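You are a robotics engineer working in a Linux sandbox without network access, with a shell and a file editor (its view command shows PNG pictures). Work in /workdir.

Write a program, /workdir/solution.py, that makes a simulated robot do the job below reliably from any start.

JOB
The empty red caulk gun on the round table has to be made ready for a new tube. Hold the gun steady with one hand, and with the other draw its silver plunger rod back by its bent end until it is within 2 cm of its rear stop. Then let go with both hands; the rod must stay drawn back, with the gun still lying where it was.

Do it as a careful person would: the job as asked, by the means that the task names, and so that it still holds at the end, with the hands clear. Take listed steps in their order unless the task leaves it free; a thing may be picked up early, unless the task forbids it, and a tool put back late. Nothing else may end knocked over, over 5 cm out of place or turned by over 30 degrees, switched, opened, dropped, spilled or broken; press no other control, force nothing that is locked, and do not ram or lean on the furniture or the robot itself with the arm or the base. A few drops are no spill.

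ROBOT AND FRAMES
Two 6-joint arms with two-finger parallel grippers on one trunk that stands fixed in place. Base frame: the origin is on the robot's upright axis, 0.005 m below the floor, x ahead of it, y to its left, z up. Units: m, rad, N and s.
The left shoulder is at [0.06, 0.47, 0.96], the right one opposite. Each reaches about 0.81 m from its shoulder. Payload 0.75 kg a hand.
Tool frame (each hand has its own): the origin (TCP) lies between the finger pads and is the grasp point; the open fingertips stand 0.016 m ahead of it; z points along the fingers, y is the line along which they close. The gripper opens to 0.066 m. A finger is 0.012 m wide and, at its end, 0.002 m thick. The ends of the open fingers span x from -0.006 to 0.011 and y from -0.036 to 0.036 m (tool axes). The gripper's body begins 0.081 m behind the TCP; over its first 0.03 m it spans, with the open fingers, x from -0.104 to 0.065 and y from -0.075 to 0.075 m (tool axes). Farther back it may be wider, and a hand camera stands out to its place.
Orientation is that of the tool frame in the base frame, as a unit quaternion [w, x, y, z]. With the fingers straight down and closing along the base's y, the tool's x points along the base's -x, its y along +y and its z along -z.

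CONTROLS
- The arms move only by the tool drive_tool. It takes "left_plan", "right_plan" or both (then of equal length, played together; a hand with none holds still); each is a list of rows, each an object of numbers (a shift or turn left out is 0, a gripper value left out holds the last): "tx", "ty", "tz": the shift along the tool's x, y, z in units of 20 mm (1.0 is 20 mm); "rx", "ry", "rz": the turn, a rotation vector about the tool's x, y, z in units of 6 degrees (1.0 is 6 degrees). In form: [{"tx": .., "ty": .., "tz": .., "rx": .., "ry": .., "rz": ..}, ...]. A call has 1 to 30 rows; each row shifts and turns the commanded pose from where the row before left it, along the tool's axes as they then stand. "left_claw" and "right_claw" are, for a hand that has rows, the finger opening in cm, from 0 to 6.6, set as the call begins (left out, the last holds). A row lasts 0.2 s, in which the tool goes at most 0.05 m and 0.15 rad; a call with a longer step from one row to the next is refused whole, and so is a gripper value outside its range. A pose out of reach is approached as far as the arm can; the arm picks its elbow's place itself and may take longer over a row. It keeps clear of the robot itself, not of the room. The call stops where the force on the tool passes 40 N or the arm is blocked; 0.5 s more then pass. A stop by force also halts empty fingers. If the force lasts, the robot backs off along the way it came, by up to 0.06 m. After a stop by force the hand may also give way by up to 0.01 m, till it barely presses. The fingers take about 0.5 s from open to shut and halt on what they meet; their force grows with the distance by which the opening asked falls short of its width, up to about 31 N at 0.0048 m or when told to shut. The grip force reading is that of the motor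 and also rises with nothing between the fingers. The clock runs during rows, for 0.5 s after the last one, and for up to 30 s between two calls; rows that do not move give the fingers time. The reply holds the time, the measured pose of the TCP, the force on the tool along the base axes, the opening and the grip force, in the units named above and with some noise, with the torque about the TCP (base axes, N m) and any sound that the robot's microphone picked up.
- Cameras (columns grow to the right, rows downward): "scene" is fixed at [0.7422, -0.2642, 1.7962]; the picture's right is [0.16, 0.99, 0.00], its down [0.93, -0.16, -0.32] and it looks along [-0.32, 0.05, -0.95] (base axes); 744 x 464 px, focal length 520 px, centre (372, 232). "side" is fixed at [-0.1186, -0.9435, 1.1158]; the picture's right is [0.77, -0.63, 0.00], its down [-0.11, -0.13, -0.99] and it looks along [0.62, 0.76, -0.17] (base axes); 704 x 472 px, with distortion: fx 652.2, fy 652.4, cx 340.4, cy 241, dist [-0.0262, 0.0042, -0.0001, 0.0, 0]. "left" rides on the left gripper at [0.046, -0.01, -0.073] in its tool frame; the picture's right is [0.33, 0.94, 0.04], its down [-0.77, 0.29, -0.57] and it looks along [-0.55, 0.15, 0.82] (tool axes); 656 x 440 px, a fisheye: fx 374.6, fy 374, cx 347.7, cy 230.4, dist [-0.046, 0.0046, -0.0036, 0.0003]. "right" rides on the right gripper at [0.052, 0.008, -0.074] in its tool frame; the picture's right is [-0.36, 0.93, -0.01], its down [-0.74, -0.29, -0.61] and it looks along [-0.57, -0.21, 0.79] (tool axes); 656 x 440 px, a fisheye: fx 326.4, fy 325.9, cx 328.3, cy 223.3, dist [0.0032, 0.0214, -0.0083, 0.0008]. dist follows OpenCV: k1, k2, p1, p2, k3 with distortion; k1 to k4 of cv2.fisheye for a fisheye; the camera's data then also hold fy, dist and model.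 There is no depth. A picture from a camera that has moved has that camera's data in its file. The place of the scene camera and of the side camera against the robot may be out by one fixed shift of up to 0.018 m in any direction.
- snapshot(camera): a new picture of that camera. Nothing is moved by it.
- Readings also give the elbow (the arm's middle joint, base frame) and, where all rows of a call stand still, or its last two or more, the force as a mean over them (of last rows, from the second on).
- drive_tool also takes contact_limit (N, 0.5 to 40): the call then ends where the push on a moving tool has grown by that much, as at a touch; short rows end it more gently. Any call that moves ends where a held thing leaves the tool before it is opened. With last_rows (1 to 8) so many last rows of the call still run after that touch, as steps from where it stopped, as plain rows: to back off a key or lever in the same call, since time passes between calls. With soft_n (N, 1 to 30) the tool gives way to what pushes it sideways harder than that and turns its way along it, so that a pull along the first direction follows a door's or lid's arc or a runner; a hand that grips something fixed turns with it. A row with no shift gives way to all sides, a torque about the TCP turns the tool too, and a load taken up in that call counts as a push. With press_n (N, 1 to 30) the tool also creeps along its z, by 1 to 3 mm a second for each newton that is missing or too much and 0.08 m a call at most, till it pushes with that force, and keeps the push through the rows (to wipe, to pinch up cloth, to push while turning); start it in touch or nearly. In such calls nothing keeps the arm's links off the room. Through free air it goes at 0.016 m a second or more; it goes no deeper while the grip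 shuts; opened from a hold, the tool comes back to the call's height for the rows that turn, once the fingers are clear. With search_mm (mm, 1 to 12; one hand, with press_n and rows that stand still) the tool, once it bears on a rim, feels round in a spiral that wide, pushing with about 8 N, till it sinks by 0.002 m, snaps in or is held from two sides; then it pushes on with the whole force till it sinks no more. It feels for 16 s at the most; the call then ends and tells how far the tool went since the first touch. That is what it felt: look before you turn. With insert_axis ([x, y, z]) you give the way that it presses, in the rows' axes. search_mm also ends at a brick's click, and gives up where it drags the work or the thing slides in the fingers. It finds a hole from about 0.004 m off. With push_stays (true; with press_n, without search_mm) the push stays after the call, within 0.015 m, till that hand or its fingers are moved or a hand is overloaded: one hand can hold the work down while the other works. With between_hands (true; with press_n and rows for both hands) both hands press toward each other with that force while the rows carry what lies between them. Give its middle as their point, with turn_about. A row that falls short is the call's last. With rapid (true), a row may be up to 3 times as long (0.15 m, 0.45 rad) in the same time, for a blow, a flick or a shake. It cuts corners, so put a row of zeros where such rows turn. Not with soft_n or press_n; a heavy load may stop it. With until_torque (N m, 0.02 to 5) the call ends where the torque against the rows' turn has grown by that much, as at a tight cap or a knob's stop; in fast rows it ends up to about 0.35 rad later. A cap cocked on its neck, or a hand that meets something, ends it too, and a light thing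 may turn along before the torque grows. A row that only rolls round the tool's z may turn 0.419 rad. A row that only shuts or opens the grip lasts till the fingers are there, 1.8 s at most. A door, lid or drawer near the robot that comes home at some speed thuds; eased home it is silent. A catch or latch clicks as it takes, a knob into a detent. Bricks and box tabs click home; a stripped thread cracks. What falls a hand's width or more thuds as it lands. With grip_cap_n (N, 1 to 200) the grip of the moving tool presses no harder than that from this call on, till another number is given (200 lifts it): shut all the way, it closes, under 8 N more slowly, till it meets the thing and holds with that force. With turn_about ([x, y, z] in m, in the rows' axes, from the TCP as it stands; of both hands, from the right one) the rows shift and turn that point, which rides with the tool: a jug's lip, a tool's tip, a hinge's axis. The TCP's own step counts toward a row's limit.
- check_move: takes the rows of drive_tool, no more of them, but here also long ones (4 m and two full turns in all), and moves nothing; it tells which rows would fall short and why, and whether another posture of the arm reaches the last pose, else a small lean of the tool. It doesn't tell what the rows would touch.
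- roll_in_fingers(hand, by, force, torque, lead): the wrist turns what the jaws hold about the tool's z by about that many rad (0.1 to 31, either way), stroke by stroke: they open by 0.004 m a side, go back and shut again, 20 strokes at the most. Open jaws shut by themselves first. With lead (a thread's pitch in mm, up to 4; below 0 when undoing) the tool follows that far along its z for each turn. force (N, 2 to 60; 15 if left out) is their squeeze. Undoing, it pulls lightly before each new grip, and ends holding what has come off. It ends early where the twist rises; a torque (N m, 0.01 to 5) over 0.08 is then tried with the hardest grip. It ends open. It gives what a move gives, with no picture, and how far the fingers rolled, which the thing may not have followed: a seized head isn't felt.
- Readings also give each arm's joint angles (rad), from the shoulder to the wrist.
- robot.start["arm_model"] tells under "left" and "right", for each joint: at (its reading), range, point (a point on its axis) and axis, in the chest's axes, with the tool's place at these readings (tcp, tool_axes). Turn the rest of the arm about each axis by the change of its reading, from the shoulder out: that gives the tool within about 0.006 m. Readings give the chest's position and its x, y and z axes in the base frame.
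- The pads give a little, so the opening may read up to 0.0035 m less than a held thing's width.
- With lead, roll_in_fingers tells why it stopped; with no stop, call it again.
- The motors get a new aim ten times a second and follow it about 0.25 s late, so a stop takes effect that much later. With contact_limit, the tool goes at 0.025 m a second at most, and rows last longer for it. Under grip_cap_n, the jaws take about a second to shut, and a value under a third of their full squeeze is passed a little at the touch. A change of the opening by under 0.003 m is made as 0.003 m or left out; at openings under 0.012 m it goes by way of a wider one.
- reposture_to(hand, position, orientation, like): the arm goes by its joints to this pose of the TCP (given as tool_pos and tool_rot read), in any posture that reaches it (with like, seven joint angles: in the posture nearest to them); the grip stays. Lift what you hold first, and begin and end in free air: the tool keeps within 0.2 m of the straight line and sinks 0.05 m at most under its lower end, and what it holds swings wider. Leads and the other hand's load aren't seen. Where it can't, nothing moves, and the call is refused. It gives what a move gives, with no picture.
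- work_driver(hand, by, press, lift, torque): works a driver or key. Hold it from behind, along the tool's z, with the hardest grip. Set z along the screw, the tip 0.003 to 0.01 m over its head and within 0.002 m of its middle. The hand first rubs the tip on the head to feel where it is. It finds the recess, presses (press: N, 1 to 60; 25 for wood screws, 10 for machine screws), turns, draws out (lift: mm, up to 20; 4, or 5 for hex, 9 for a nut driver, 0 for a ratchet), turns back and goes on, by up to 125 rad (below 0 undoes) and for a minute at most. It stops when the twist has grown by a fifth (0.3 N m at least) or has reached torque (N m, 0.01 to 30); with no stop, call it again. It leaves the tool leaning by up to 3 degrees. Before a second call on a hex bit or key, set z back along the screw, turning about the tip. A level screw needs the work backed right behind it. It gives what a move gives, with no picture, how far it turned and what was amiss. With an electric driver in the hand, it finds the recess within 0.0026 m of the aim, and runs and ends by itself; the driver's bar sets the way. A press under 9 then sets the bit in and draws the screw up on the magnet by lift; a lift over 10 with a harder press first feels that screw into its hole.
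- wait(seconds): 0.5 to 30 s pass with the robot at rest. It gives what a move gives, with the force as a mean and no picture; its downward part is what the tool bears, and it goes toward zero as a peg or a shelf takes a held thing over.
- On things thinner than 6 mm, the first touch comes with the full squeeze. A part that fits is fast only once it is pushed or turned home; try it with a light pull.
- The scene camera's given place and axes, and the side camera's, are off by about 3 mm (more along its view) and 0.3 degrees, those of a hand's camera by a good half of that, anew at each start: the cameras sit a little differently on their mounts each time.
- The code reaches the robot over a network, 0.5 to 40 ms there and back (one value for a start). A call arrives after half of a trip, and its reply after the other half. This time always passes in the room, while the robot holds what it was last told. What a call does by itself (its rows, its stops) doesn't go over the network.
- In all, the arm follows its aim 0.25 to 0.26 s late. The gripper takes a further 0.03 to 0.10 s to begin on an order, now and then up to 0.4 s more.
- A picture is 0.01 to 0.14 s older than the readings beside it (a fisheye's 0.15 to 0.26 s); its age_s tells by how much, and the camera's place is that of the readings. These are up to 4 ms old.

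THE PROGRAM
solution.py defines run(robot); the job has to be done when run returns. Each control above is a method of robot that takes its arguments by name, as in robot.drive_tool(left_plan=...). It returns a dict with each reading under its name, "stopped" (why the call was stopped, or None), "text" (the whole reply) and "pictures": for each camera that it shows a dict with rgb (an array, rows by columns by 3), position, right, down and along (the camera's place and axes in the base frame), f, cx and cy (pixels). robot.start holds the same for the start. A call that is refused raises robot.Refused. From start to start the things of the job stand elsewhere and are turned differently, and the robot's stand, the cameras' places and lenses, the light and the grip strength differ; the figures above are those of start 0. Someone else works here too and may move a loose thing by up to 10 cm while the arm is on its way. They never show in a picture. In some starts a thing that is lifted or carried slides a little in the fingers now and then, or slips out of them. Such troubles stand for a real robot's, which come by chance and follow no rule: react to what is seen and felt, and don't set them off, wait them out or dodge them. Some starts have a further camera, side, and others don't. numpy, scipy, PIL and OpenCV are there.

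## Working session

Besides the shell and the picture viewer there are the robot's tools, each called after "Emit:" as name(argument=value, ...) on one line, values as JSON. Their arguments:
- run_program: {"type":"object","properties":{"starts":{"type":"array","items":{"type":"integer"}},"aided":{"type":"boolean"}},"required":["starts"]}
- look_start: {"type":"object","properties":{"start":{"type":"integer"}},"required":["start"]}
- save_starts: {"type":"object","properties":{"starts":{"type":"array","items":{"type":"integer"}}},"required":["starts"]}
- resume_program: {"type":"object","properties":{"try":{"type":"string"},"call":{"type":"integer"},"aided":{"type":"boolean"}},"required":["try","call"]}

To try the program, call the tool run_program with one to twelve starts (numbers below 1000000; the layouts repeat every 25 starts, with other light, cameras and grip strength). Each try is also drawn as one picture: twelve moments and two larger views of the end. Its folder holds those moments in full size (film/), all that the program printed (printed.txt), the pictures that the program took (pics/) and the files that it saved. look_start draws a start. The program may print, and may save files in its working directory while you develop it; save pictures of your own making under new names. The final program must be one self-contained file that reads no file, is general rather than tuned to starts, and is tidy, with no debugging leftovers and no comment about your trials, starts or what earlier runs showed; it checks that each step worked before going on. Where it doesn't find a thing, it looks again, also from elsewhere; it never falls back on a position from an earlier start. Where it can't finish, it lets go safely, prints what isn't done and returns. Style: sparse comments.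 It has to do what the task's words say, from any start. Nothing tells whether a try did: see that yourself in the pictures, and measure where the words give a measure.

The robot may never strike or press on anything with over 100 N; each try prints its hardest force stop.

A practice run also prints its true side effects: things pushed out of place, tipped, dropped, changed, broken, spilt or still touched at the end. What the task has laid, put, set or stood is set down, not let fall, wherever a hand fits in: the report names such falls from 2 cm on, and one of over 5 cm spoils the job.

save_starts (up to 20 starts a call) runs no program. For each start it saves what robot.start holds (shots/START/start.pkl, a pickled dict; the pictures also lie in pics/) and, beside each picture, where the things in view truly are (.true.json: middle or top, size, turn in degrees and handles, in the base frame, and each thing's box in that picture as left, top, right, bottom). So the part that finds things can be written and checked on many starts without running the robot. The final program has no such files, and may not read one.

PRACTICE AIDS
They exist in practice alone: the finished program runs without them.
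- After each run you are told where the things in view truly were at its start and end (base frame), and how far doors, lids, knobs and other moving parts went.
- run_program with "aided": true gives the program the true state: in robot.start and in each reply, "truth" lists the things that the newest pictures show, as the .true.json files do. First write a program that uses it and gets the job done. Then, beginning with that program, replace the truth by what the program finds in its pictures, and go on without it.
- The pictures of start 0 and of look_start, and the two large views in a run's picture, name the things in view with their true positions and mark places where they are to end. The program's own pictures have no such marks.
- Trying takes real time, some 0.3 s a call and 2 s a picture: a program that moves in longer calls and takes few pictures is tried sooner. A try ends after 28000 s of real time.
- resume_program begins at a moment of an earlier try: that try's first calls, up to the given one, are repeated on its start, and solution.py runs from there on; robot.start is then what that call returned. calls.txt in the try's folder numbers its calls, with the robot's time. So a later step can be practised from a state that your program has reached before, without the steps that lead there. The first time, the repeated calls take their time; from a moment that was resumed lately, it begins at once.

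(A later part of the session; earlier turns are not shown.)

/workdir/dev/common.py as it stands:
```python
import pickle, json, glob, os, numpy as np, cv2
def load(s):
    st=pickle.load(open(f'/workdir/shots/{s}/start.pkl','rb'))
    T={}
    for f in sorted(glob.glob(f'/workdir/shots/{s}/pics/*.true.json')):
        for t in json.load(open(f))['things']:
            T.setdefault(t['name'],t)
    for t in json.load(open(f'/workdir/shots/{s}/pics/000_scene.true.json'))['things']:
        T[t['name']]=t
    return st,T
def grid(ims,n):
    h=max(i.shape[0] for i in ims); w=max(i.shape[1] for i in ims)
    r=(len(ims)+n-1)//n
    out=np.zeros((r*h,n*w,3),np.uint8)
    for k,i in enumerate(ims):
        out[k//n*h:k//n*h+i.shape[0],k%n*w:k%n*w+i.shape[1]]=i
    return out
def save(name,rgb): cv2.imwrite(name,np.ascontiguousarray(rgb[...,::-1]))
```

View /workdir/dev/m0.png

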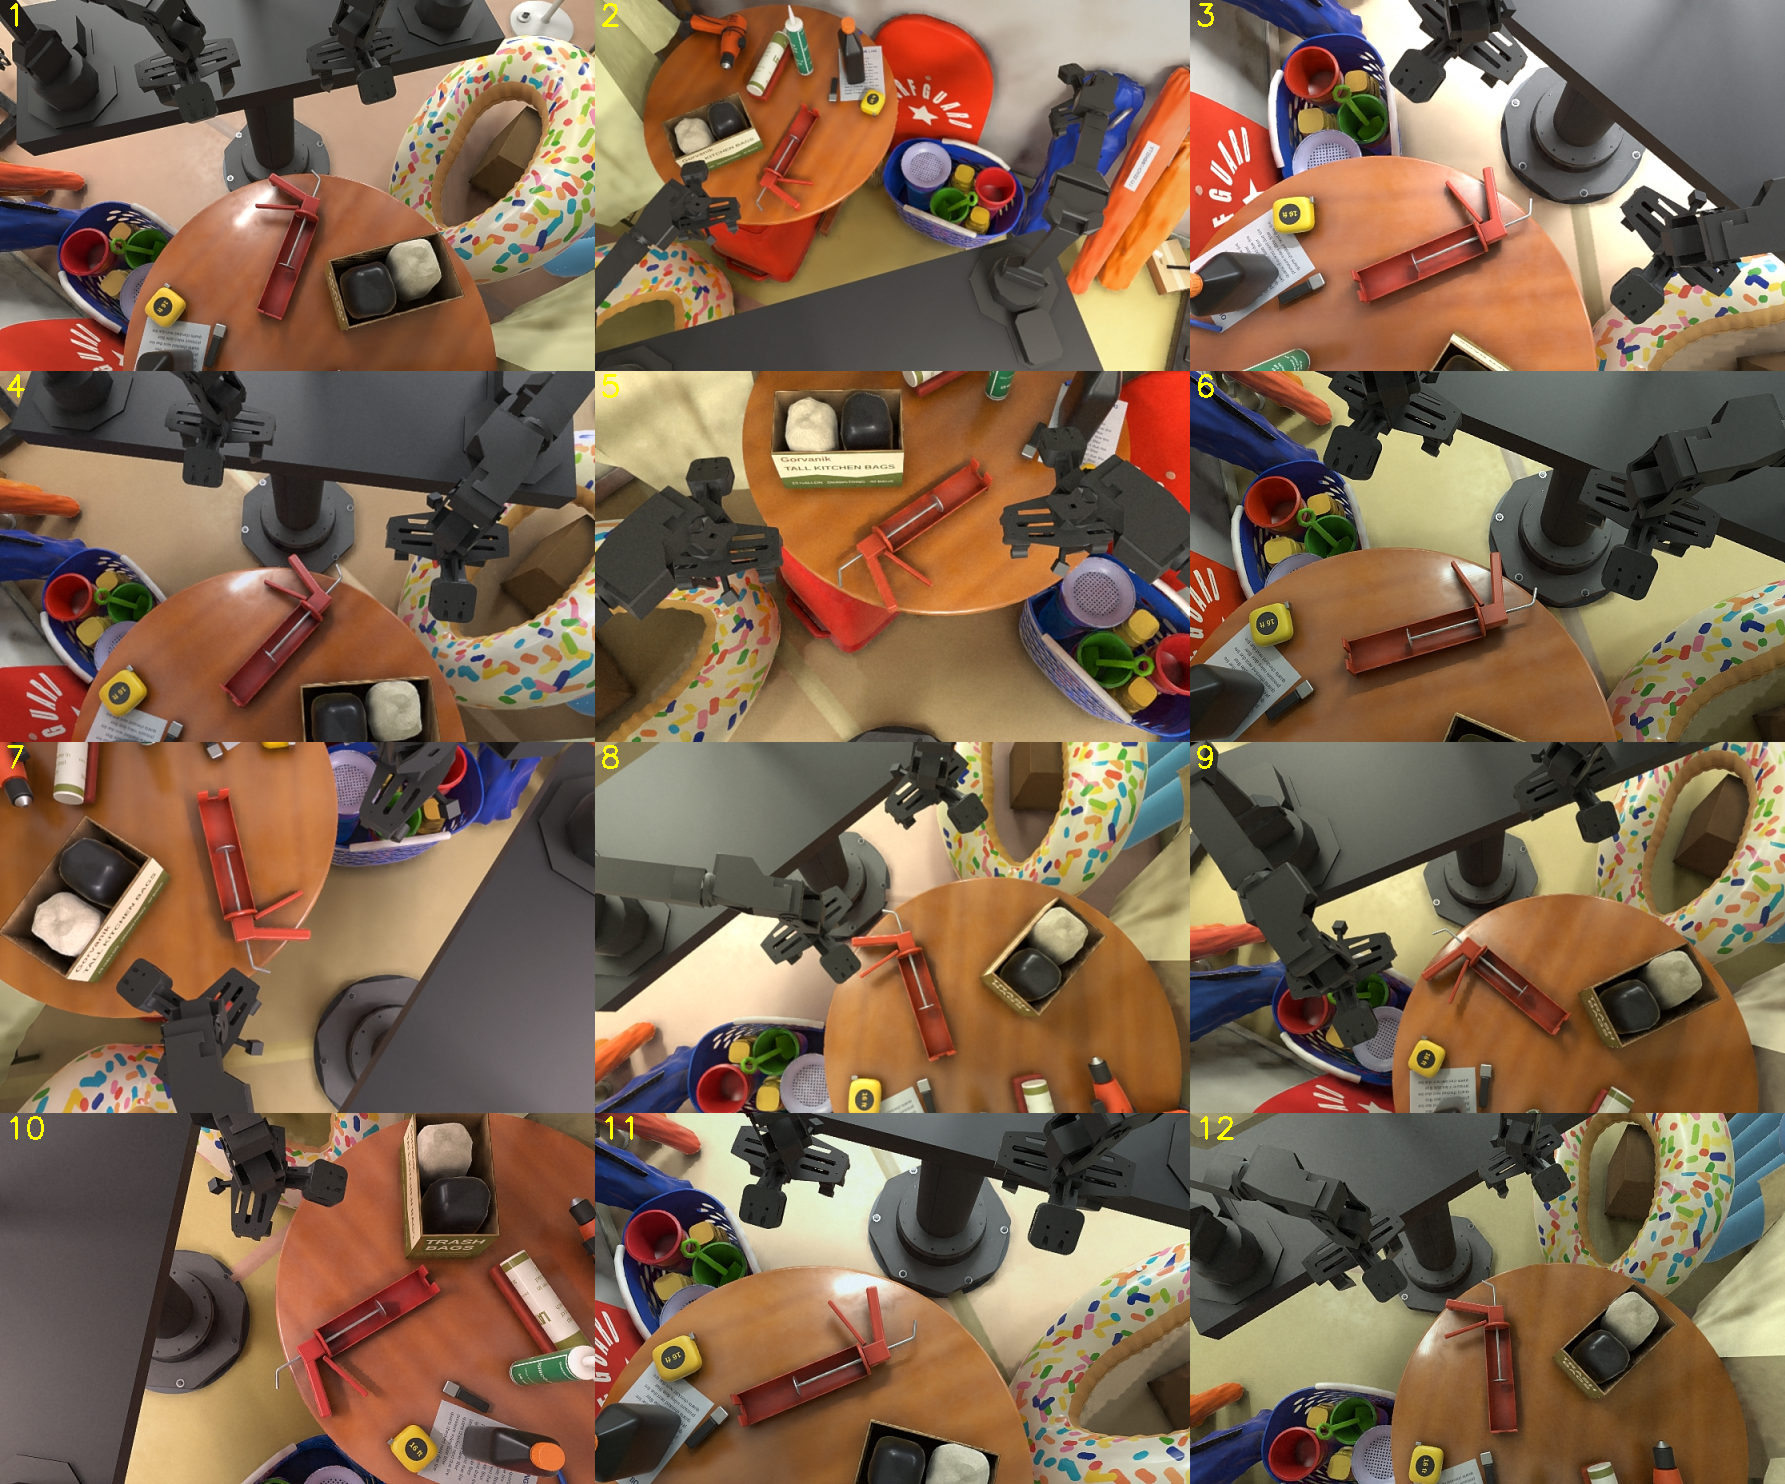

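View /workdir/dev/m1.png

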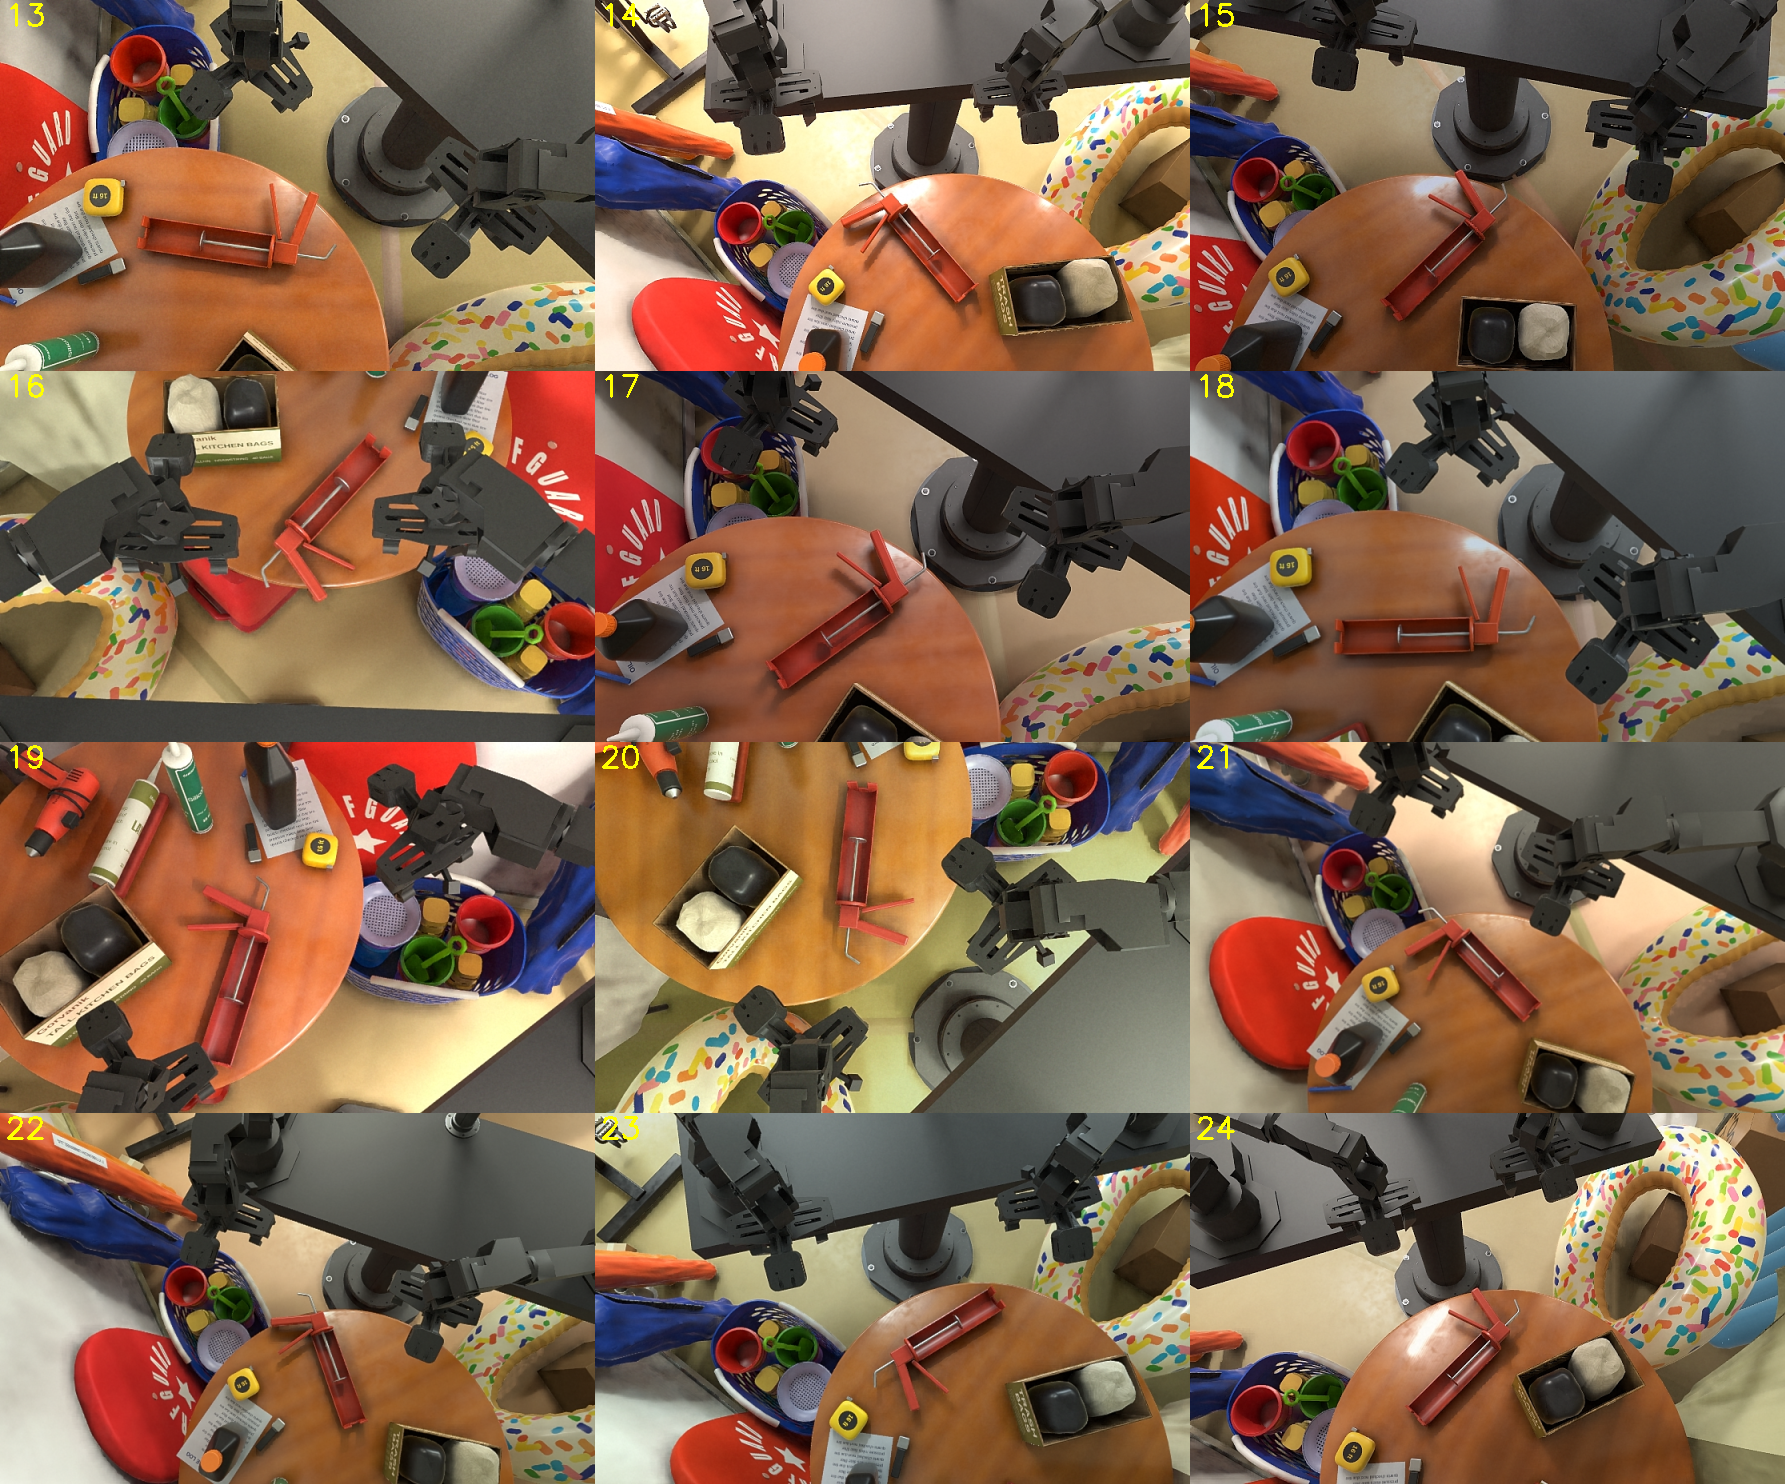

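```bash
cd /workdir/dev && cat >> common.py <<'EOF'
def project(p,P):
    P=np.asarray(P,float)
    d=P-np.asarray(p['position'])
    x=d@np.asarray(p['right']);y=d@np.asarray(p['down']);z=d@np.asarray(p['along'])
    k=p.get('dist');m=p.get('model')
    if m=='fisheye':
        r=np.hypot(x,y)+1e-12;t=np.arctan2(r,z);t2=t*t
        s=t*(1+t2*(k[0]+t2*(k[1]+t2*(k[2]+t2*k[3]))))/r
        a,b=x*s,y*s
    else:
        a,b=x/z,y/z
        if k is not None:
            r2=a*a+b*b;s=1+r2*(k[0]+r2*(k[1]+r2*k[4]))
            a,b=a*s+2*k[2]*a*b+k[3]*(r2+2*a*a),b*s+k[2]*(r2+2*b*b)+2*k[3]*a*b
    return np.stack([p['cx']+p['f']*a,p['cy']+p.get('fy',p['f'])*b],-1)
def gunframe(T):
    g=T['red caulk gun'];r=T['red caulk gun rod'];t=T['red caulk gun trigger']
    z=-np.array(t['axis'],float);z/=np.linalg.norm(z)
    x=np.array(r['axis'],float);x-=z*(x@z);x/=np.linalg.norm(x)
    R=np.stack([x,np.cross(z,x),z],1)
    return R,np.array(t['pivot'])
EOF
python3 -c "
from common import *
np.set_printoptions(precision=4,suppress=True)
for s in range(25):
    st,T=load(s);R,o=gunframe(T)
    print(s,(T['red caulk gun']['centre']-o)@R,(T['red caulk gun rod']['centre']-o)@R,(T['red caulk gun trigger']['handles'][0]-o)@R, st['left_tool_pos'],st['right_tool_pos'],st['chest position'],list(T))
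ims=[]
for s in [3,5,10,11,13,18,20,7]:
    st,T=load(s);R,o=gunframe(T);p=st['pictures']['scene']
    xs=np.arange(-.13,.30,.0005);ys=np.arange(.07,-.13,-.0005)
    X,Y=np.meshgrid(xs,ys)
    uv=project(p,o+X[...,None]*R[:,0]+Y[...,None]*R[:,1]).astype(np.float32)
    im=cv2.remap(p['rgb'],uv[...,0],uv[...,1],cv2.INTER_CUBIC)
    cv2.drawMarker(im,(260,140),(0,255,0))
    ims.append(im)
save('m0.png',grid(ims,2))
ims=[]
for s in range(24):
    st,T=load(s);R,o=gunframe(T);p=st['pictures']['side']
    c=project(p,o+R[:,0]*.07)
    ims.append(cv2.resize(cv2.getRectSubPix(p['rgb'],(260,110),tuple(c)),None,fx=2.2,fy=2.2,interpolation=cv2.INTER_CUBIC))
save('m1.png',grid(ims[:18],3))
"
```

```text
0 [ 0.095  -0.0308  0.    ] [0.0422 0.01   0.    ] [ 0.0261 -0.0872  0.    ] [0.4454, 0.2962, 1.0124] [0.3613, -0.6749, 1.0373] [0.0, 0.0, 0.96] ['red caulk gun', 'red caulk gun rod', 'rag bundle', 'rag box', 'trash bag roll', 'red caulk gun trigger']
1 [ 0.0958 -0.0315  0.    ] [0.0427 0.0106 0.    ] [ 0.0266 -0.0878  0.    ] [0.3389, 0.1045, 1.0332] [0.322, -0.1481, 1.0585] [0.0001, -0.0001, 0.9599] ['red caulk gun', 'red caulk gun rod', 'red caulk gun trigger', 'rag bundle', 'trash bag roll', 'rag box']
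2 [ 0.0951 -0.0315  0.    ] [0.0421 0.0103 0.    ] [ 0.026  -0.0876  0.    ] [0.3152, 0.1621, 1.0433] [0.3516, -0.6869, 1.0079] [-0.0001, 0.0, 0.9601] ['red caulk gun', 'red caulk gun rod', 'red caulk gun trigger', 'rag bundle']
3 [ 0.0955 -0.0312  0.0001] [ 0.0427  0.0106 -0.    ] [ 0.0263 -0.0873 -0.0001] [0.347, 0.2325, 0.9753] [0.3352, -0.1138, 1.0238] [-0.0002, 0.0, 0.96] ['red caulk gun', 'red caulk gun rod', 'red caulk gun trigger', 'rag bundle', 'trash bag roll', 'rag box']
4 [ 0.0948 -0.0318  0.0011] [0.0428 0.0105 0.0003] [ 0.0258 -0.088   0.0007] [0.4044, 0.2527, 1.034] [0.2805, -0.0717, 1.03] [0.0, 0.0, 0.9599] ['red caulk gun', 'red caulk gun rod', 'rag bundle', 'red caulk gun trigger', 'trash bag roll', 'rag box']
5 [ 0.0954 -0.0314  0.    ] [0.0426 0.0103 0.    ] [ 0.0262 -0.0877  0.    ] [0.4237, 0.1979, 0.9585] [0.4406, -0.2246, 0.9662] [-0.0001, -0.0001, 0.9601] ['red caulk gun', 'red caulk gun rod', 'red caulk gun trigger', 'rag bundle', 'tape measure', 'rag box', 'lid', 'trash bag roll', 'chuck key', 'motor oil bottle']
6 [ 0.0952 -0.0307 -0.0006] [0.0418 0.0106 0.0002] [ 0.0262 -0.0874 -0.0009] [0.3448, 0.0808, 1.0103] [0.352, -0.2249, 1.0346] [0.0001, -0.0001, 0.9599] ['red caulk gun', 'red caulk gun rod', 'red caulk gun trigger', 'rag bundle', 'trash bag roll', 'rag box', 'tape measure']
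7 [ 0.0958 -0.0314  0.0008] [0.0429 0.01   0.0003] [ 0.0263 -0.0886  0.0007] [0.3967, 0.1324, 0.9579] [0.3596, -0.2143, 1.0604] [-0.0002, 0.0001, 0.96] ['red caulk gun', 'red caulk gun rod', 'red caulk gun trigger', 'rag bundle', 'trash bag roll', 'rag box']
8 [ 0.0959 -0.0325  0.    ] [0.0426 0.0098 0.    ] [ 0.0266 -0.0888  0.    ] [0.3333, 0.1204, 0.9876] [0.3783, -0.1763, 0.9624] [-0.0, 0.0002, 0.9602] ['red caulk gun', 'red caulk gun rod', 'red caulk gun trigger', 'tape measure', 'rag bundle', 'trash bag roll', 'rag box', 'chuck key', 'lid']
9 [ 0.096  -0.0313  0.    ] [0.0428 0.0102 0.    ] [ 0.0263 -0.0874  0.    ] [0.2898, 0.005, 1.0508] [0.4096, -0.3815, 1.007] [-0.0, 0.0, 0.96] ['red caulk gun', 'red caulk gun rod', 'red caulk gun trigger', 'tape measure', 'lid', 'motor oil bottle', 'chuck key', 'service leaflet', 'trash bag roll', 'rag bundle', 'silicone tube']
10 [ 0.0945 -0.0318  0.    ] [0.0424 0.0103 0.    ] [ 0.0258 -0.0878  0.    ] [0.3509, 0.0466, 0.9813] [0.4433, -0.407, 0.9794] [-0.0001, 0.0, 0.9601] ['red caulk gun', 'red caulk gun rod', 'red caulk gun trigger', 'tape measure', 'trash bag roll', 'rag bundle', 'lid', 'rag box', 'motor oil bottle', 'service leaflet']
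11 [ 0.0951 -0.0318  0.    ] [0.043  0.0103 0.    ] [ 0.0265 -0.0882  0.    ] [0.3287, 0.1325, 1.0425] [0.3682, -0.1969, 0.9627] [-0.0002, 0.0002, 0.96] ['red caulk gun', 'red caulk gun rod', 'red caulk gun trigger', 'tape measure']
12 [ 0.0949 -0.0314  0.    ] [0.0418 0.0101 0.    ] [ 0.0255 -0.0886  0.    ] [0.3411, 0.0956, 0.995] [0.3522, -0.225, 1.0427] [-0.0001, -0.0001, 0.9602] ['red caulk gun', 'red caulk gun rod', 'red caulk gun trigger', 'rag bundle', 'trash bag roll', 'rag box', 'tape measure']
13 [ 0.094  -0.0321  0.    ] [0.0415 0.0096 0.    ] [ 0.0256 -0.088   0.    ] [0.3267, 0.1363, 1.0183] [0.3821, -0.1697, 0.9731] [-0.0, 0.0001, 0.96] ['red caulk gun', 'red caulk gun rod', 'red caulk gun trigger', 'tape measure', 'rag bundle']
14 [ 0.0951 -0.0314  0.    ] [0.0425 0.0107 0.    ] [ 0.0261 -0.0869  0.    ] [0.3533, 0.0248, 0.9824] [0.3713, -0.3654, 1.0626] [-0.0, -0.0001, 0.9601] ['red caulk gun', 'red caulk gun rod', 'red caulk gun trigger', 'trash bag roll', 'lid', 'rag bundle', 'tape measure', 'rag box', 'motor oil bottle']
15 [ 0.0953 -0.0322  0.    ] [0.0421 0.0091 0.    ] [ 0.026  -0.0886  0.    ] [0.3968, 0.28, 1.0364] [0.3306, -0.1274, 1.0516] [-0.0001, -0.0001, 0.96] ['red caulk gun', 'red caulk gun rod', 'red caulk gun trigger', 'rag bundle', 'rag box', 'trash bag roll']
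16 [ 0.0951 -0.0307 -0.    ] [0.0422 0.0105 0.0003] [ 0.0266 -0.087   0.0005] [0.3342, 0.1186, 1.0098] [0.3723, -0.1896, 0.9858] [0.0002, 0.0, 0.9601] ['red caulk gun', 'red caulk gun rod', 'red caulk gun trigger', 'rag bundle', 'tape measure', 'trash bag roll', 'rag box']
17 [ 0.0947 -0.0314  0.    ] [0.0422 0.0095 0.    ] [ 0.0258 -0.0885  0.    ] [0.3355, 0.1127, 1.0077] [0.403, -0.2661, 0.9975] [-0.0, 0.0001, 0.9602] ['red caulk gun', 'red caulk gun rod', 'red caulk gun trigger', 'tape measure', 'lid', 'rag bundle', 'chuck key', 'motor oil bottle', 'trash bag roll', 'rag box']
18 [ 0.0952 -0.0311  0.    ] [0.0425 0.011  0.    ] [ 0.0262 -0.0879  0.    ] [0.3669, 0.1999, 1.0413] [0.3431, -0.088, 0.9857] [-0.0001, 0.0, 0.96] ['red caulk gun', 'red caulk gun rod', 'red caulk gun trigger', 'rag bundle', 'trash bag roll', 'rag box', 'tape measure']
19 [ 0.0952 -0.031   0.    ] [0.0424 0.0103 0.    ] [ 0.0258 -0.0878  0.    ] [0.3906, 0.1474, 0.9712] [0.4483, -0.2854, 0.9896] [-0.0001, 0.0001, 0.9601] ['red caulk gun', 'red caulk gun rod', 'tape measure', 'rag bundle', 'trash bag roll', 'lid', 'rag box', 'red caulk gun trigger', 'motor oil bottle', 'chuck key', 'service leaflet']
20 [ 0.0946 -0.0309  0.    ] [0.0417 0.0103 0.    ] [ 0.026 -0.088  0.   ] [0.3794, 0.1764, 0.9853] [0.3323, -0.1225, 1.0204] [-0.0001, -0.0001, 0.96] ['red caulk gun', 'red caulk gun rod', 'red caulk gun trigger', 'rag bundle', 'trash bag roll', 'rag box']
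21 [ 0.0956 -0.0319  0.    ] [0.0431 0.0098 0.    ] [ 0.0266 -0.0881  0.    ] [0.3518, 0.0448, 1.0137] [0.3577, -0.2171, 1.0579] [0.0, -0.0002, 0.96] ['red caulk gun', 'red caulk gun rod', 'red caulk gun trigger', 'trash bag roll']
22 [ 0.0951 -0.0318  0.    ] [0.0424 0.0095 0.    ] [ 0.0257 -0.0876  0.    ] [0.3544, -0.0035, 0.9744] [0.3504, -0.3679, 1.0237] [0.0, 0.0, 0.96] ['red caulk gun', 'red caulk gun rod', 'red caulk gun trigger', 'trash bag roll', 'rag bundle', 'rag box', 'tape measure', 'lid']
23 [ 0.0951 -0.031   0.    ] [0.0423 0.0104 0.    ] [ 0.0262 -0.0874  0.    ] [0.3509, 0.0513, 1.0217] [0.3054, -0.3488, 1.0356] [0.0001, 0.0, 0.96] ['red caulk gun', 'red caulk gun rod', 'red caulk gun trigger', 'trash bag roll', 'rag bundle', 'rag box', 'tape measure']
24 [ 0.0956 -0.0326  0.    ] [0.0425 0.0088 0.    ] [ 0.0255 -0.0891  0.    ] [0.3225, 0.147, 1.0077] [0.3256, -0.1388, 0.9994] [0.0001, -0.0, 0.96] ['red caulk gun', 'red caulk gun rod', 'red caulk gun trigger', 'rag bundle', 'trash bag roll', 'rag box']
```

View /workdir/dev/m0.png

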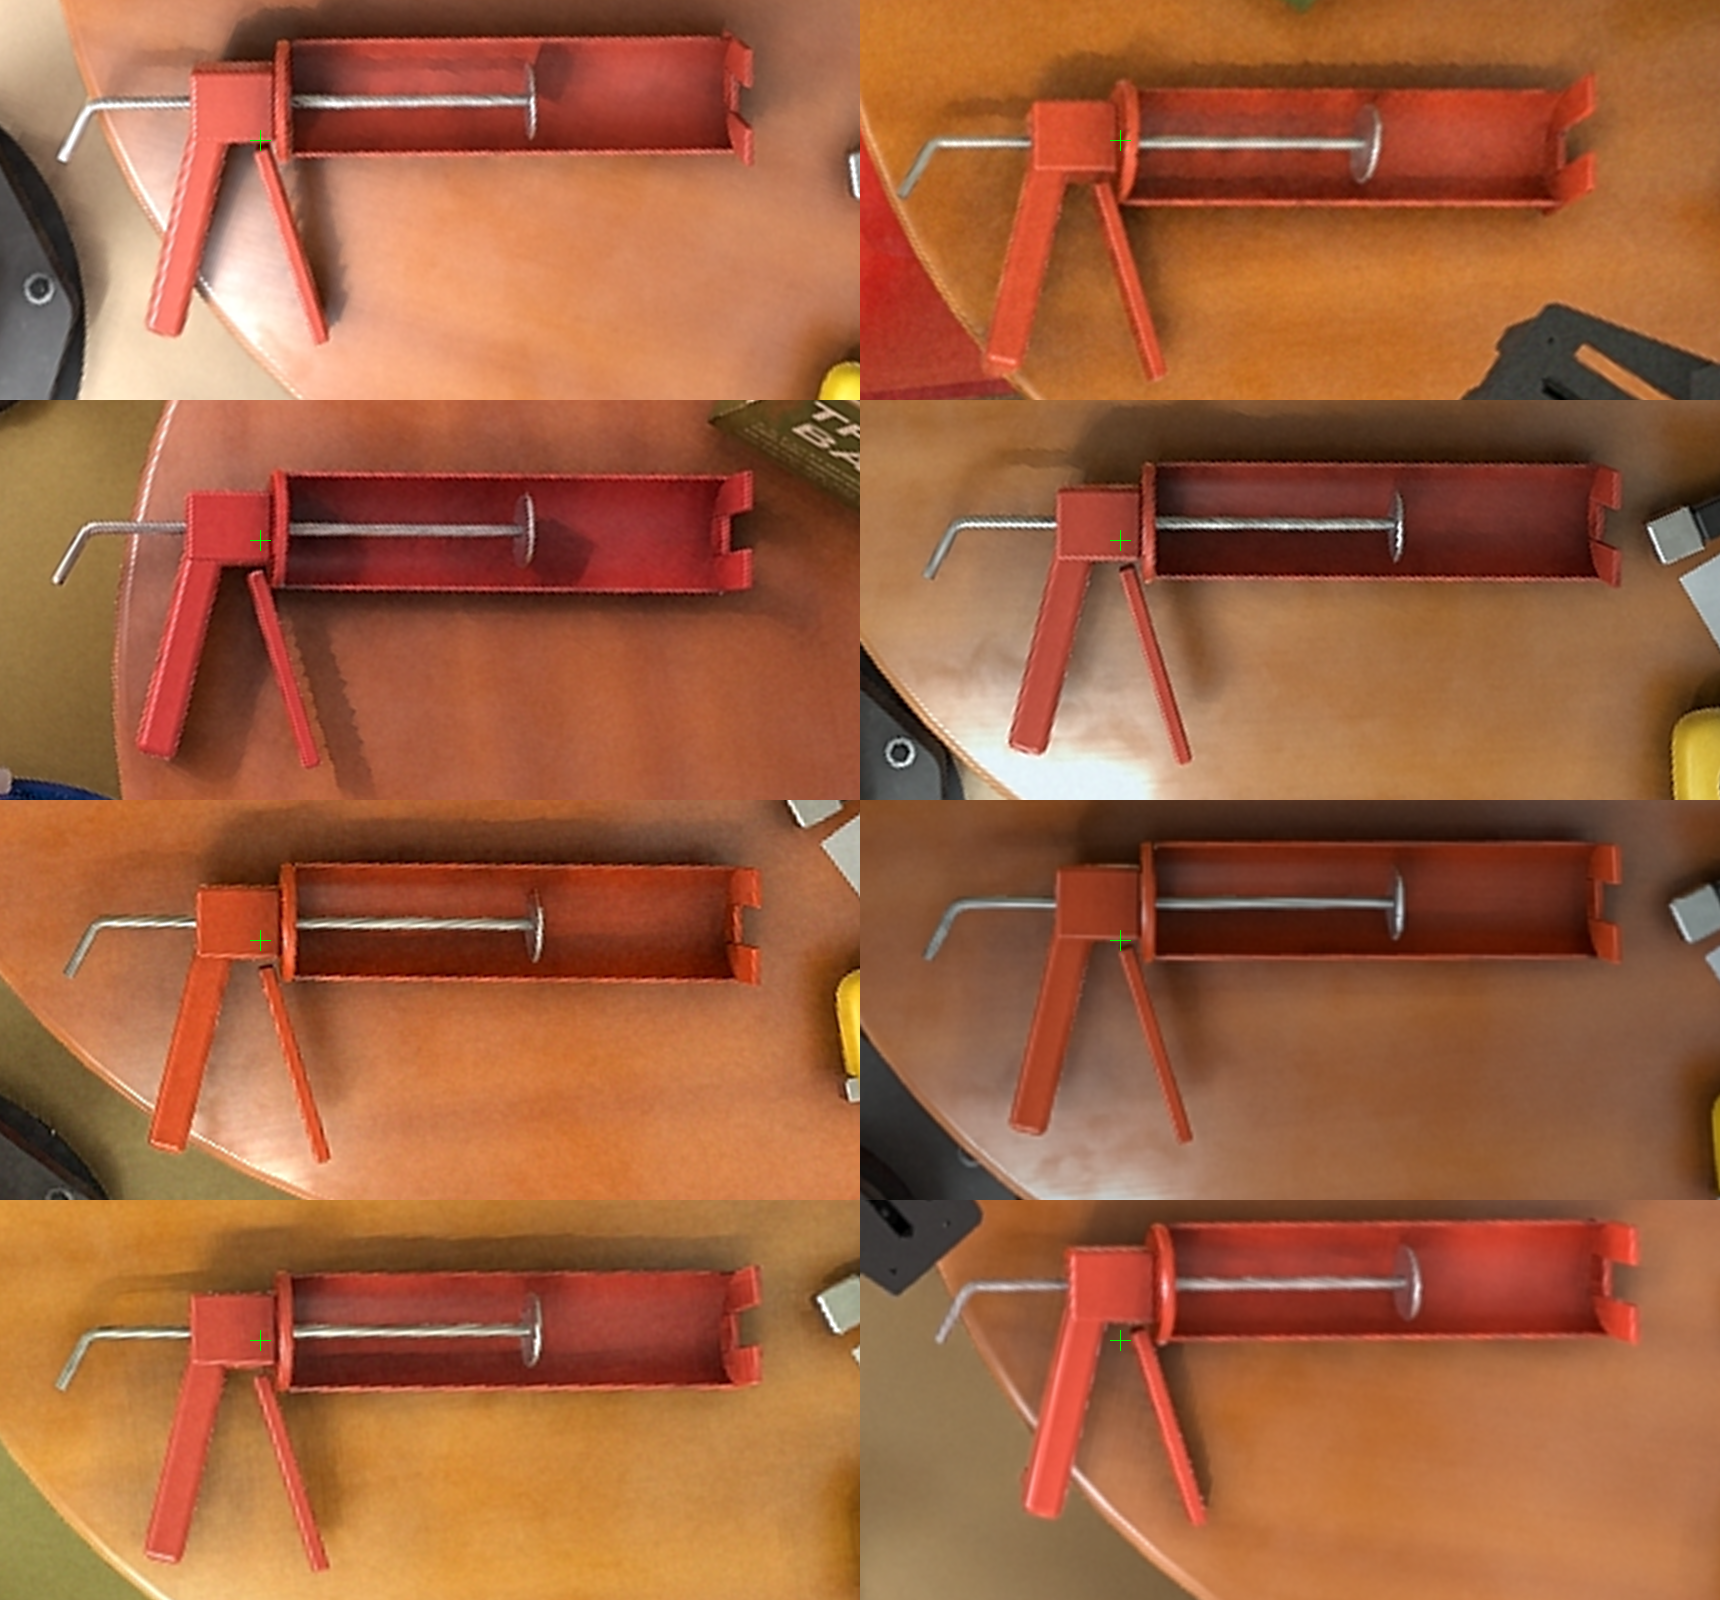

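View /workdir/dev/m1.png

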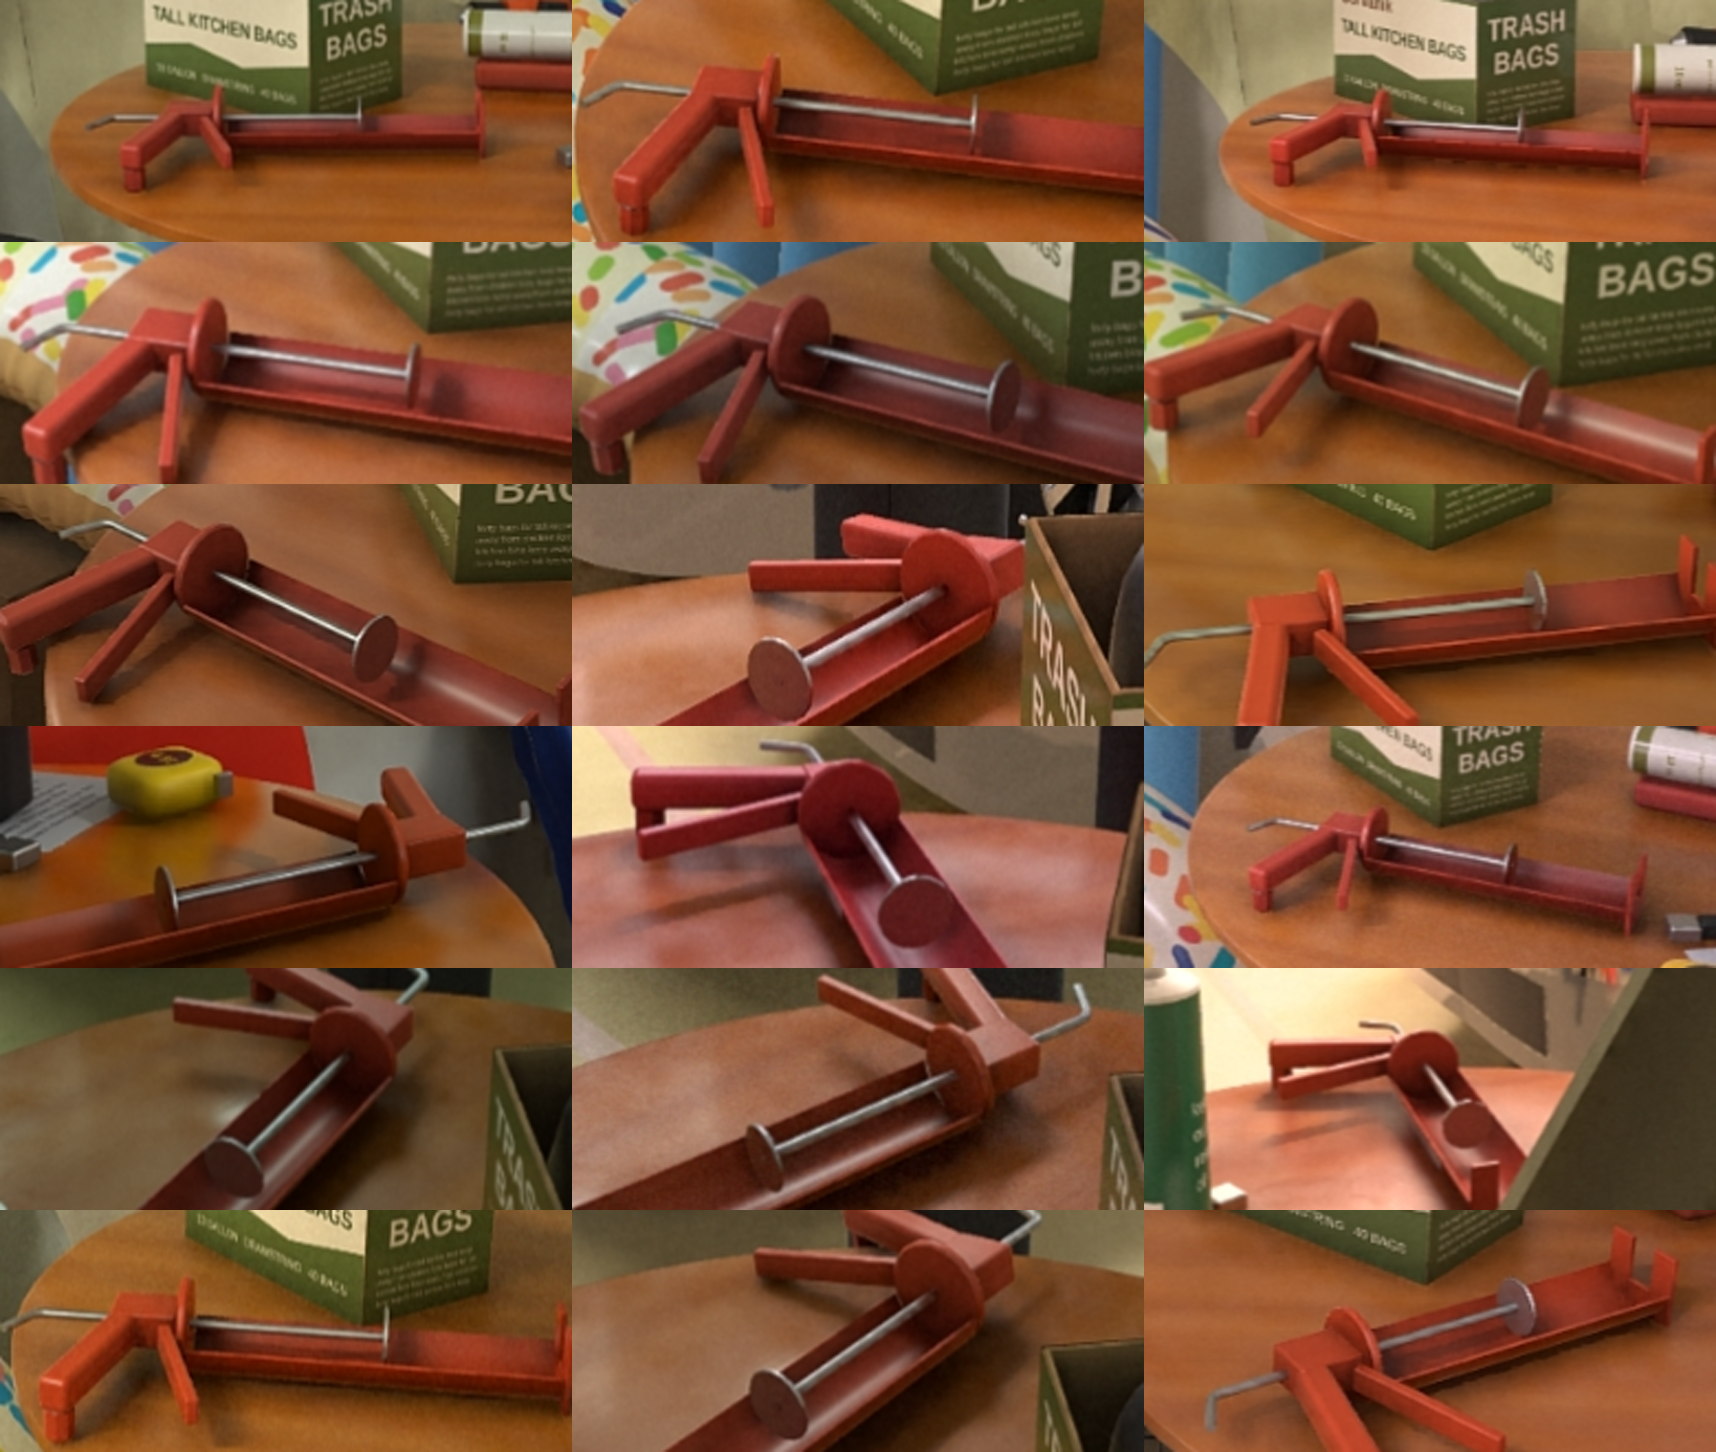

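```bash
cd /workdir/dev && python3 -c "
from common import *
from scipy.spatial.transform import Rotation as Ro
np.set_printoptions(precision=3,suppress=True,linewidth=200)
ims=[]
for s in range(0,40,3):
    st,T=load(s)
    for h in ['left','right']:
        p=st['pictures'][h];R=Ro.from_quat(st[h+'_tool_rot'],scalar_first=True).as_matrix();o=np.array(st[h+'_tool_pos'])
        print(s,h,(p['position']-o)@R,p['along']@R,p['right']@R,p['f'],p.get('model'),p['rgb'].shape)
        im=p['rgb'].copy()
        for q in [[0,0,0],[0,.033,.016],[0,-.033,.016],[0.011,.033,.016],[0.011,-.033,.016],[-.006,.033,.016],[-.006,-.033,.016]]:
            u=project(p,o+R@np.array(q));cv2.circle(im,tuple(int(round(v)) for v in u),2,(0,255,0),-1)
        ims.append(cv2.resize(im,None,fx=.75,fy=.75,interpolation=cv2.INTER_AREA))
save('m0.png',grid(ims[2:11],3))
"
```

```text
0 left [ 0.046 -0.01  -0.073] [-0.546  0.152  0.824] [0.328 0.944 0.043] 374.6 fisheye (440, 656, 3)
0 right [ 0.053  0.009 -0.074] [-0.574 -0.209  0.792] [-0.356  0.934 -0.012] 326.4 fisheye (440, 656, 3)
3 left [ 0.046 -0.007 -0.071] [-0.546  0.118  0.829] [0.26  0.965 0.034] 338.2 fisheye (440, 656, 3)
3 right [ 0.052  0.017 -0.075] [-0.605 -0.127  0.786] [-0.223  0.975 -0.014] 332.8 fisheye (440, 656, 3)
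6 left [ 0.047 -0.008 -0.071] [-0.542  0.078  0.837] [0.189 0.981 0.031] 357.1 fisheye (440, 656, 3)
6 right [ 0.046  0.012 -0.07 ] [-0.611 -0.098  0.786] [-0.269  0.959 -0.089] 384.3 fisheye (440, 656, 3)
9 left [ 0.048 -0.007 -0.072] [-0.622  0.209  0.755] [ 0.309  0.951 -0.009] 338.3 fisheye (440, 656, 3)
9 right [ 0.055  0.014 -0.074] [-0.632 -0.173  0.756] [-0.189  0.98   0.066] 332.8 fisheye (440, 656, 3)
12 left [ 0.051 -0.015 -0.07 ] [-0.603  0.112  0.79 ] [0.207 0.978 0.02 ] 371.6 fisheye (440, 656, 3)
12 right [ 0.047  0.018 -0.075] [-0.597 -0.151  0.788] [-0.278  0.96  -0.026] 336.2 fisheye (440, 656, 3)
15 left [ 0.051 -0.015 -0.073] [-0.626  0.21   0.751] [0.35  0.936 0.03 ] 357.1 fisheye (440, 656, 3)
15 right [ 0.051  0.011 -0.075] [-0.592 -0.138  0.794] [-0.253  0.967 -0.021] 355.6 fisheye (440, 656, 3)
18 left [ 0.052 -0.019 -0.075] [-0.523  0.126  0.843] [0.293 0.955 0.04 ] 352.2 fisheye (440, 656, 3)
18 right [ 0.049  0.017 -0.075] [-0.509 -0.173  0.843] [-0.217  0.974  0.069] 344.5 fisheye (440, 656, 3)
21 left [ 0.053 -0.016 -0.071] [-0.583  0.149  0.799] [ 0.2    0.979 -0.036] 352.1 fisheye (440, 656, 3)
21 right [ 0.055  0.011 -0.071] [-0.646 -0.138  0.751] [-0.305  0.948 -0.089] 364.7 fisheye (440, 656, 3)
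24 left [ 0.047 -0.018 -0.072] [-0.595  0.174  0.785] [ 0.259  0.966 -0.017] 352.4 fisheye (440, 656, 3)
24 right [ 0.053  0.015 -0.071] [-0.551 -0.184  0.814] [-0.204  0.975  0.082] 366.7 fisheye (440, 656, 3)
27 left [ 0.051 -0.017 -0.073] [-0.52   0.203  0.83 ] [ 0.235  0.968 -0.089] 366.7 fisheye (440, 656, 3)
27 right [ 0.048  0.012 -0.07 ] [-0.505 -0.146  0.851] [-0.262  0.965  0.009] 359.1 fisheye (440, 656, 3)
30 left [ 0.047 -0.011 -0.071] [-0.51   0.184  0.84 ] [ 0.291  0.956 -0.032] 366.8 fisheye (440, 656, 3)
30 right [ 0.045  0.014 -0.069] [-0.623 -0.148  0.768] [-0.311  0.948 -0.069] 360.6 fisheye (440, 656, 3)
33 left [ 0.046 -0.009 -0.073] [-0.554  0.181  0.813] [ 0.232  0.971 -0.058] 359.6 fisheye (440, 656, 3)
33 right [ 0.055  0.013 -0.073] [-0.523 -0.133  0.842] [-0.297  0.954 -0.034] 354.6 fisheye (440, 656, 3)
36 left [ 0.055 -0.016 -0.075] [-0.525  0.117  0.843] [0.25  0.968 0.021] 336.9 fisheye (440, 656, 3)
36 right [ 0.052  0.019 -0.074] [-0.534 -0.161  0.83 ] [-0.308  0.951 -0.014] 337.9 fisheye (440, 656, 3)
39 left [ 0.049 -0.007 -0.075] [-0.54   0.115  0.834] [ 0.179  0.984 -0.02 ] 356.5 fisheye (440, 656, 3)
39 right [ 0.045  0.017 -0.069] [-0.609 -0.098  0.787] [-0.268  0.959 -0.088] 360.6 fisheye (440, 656, 3)
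```

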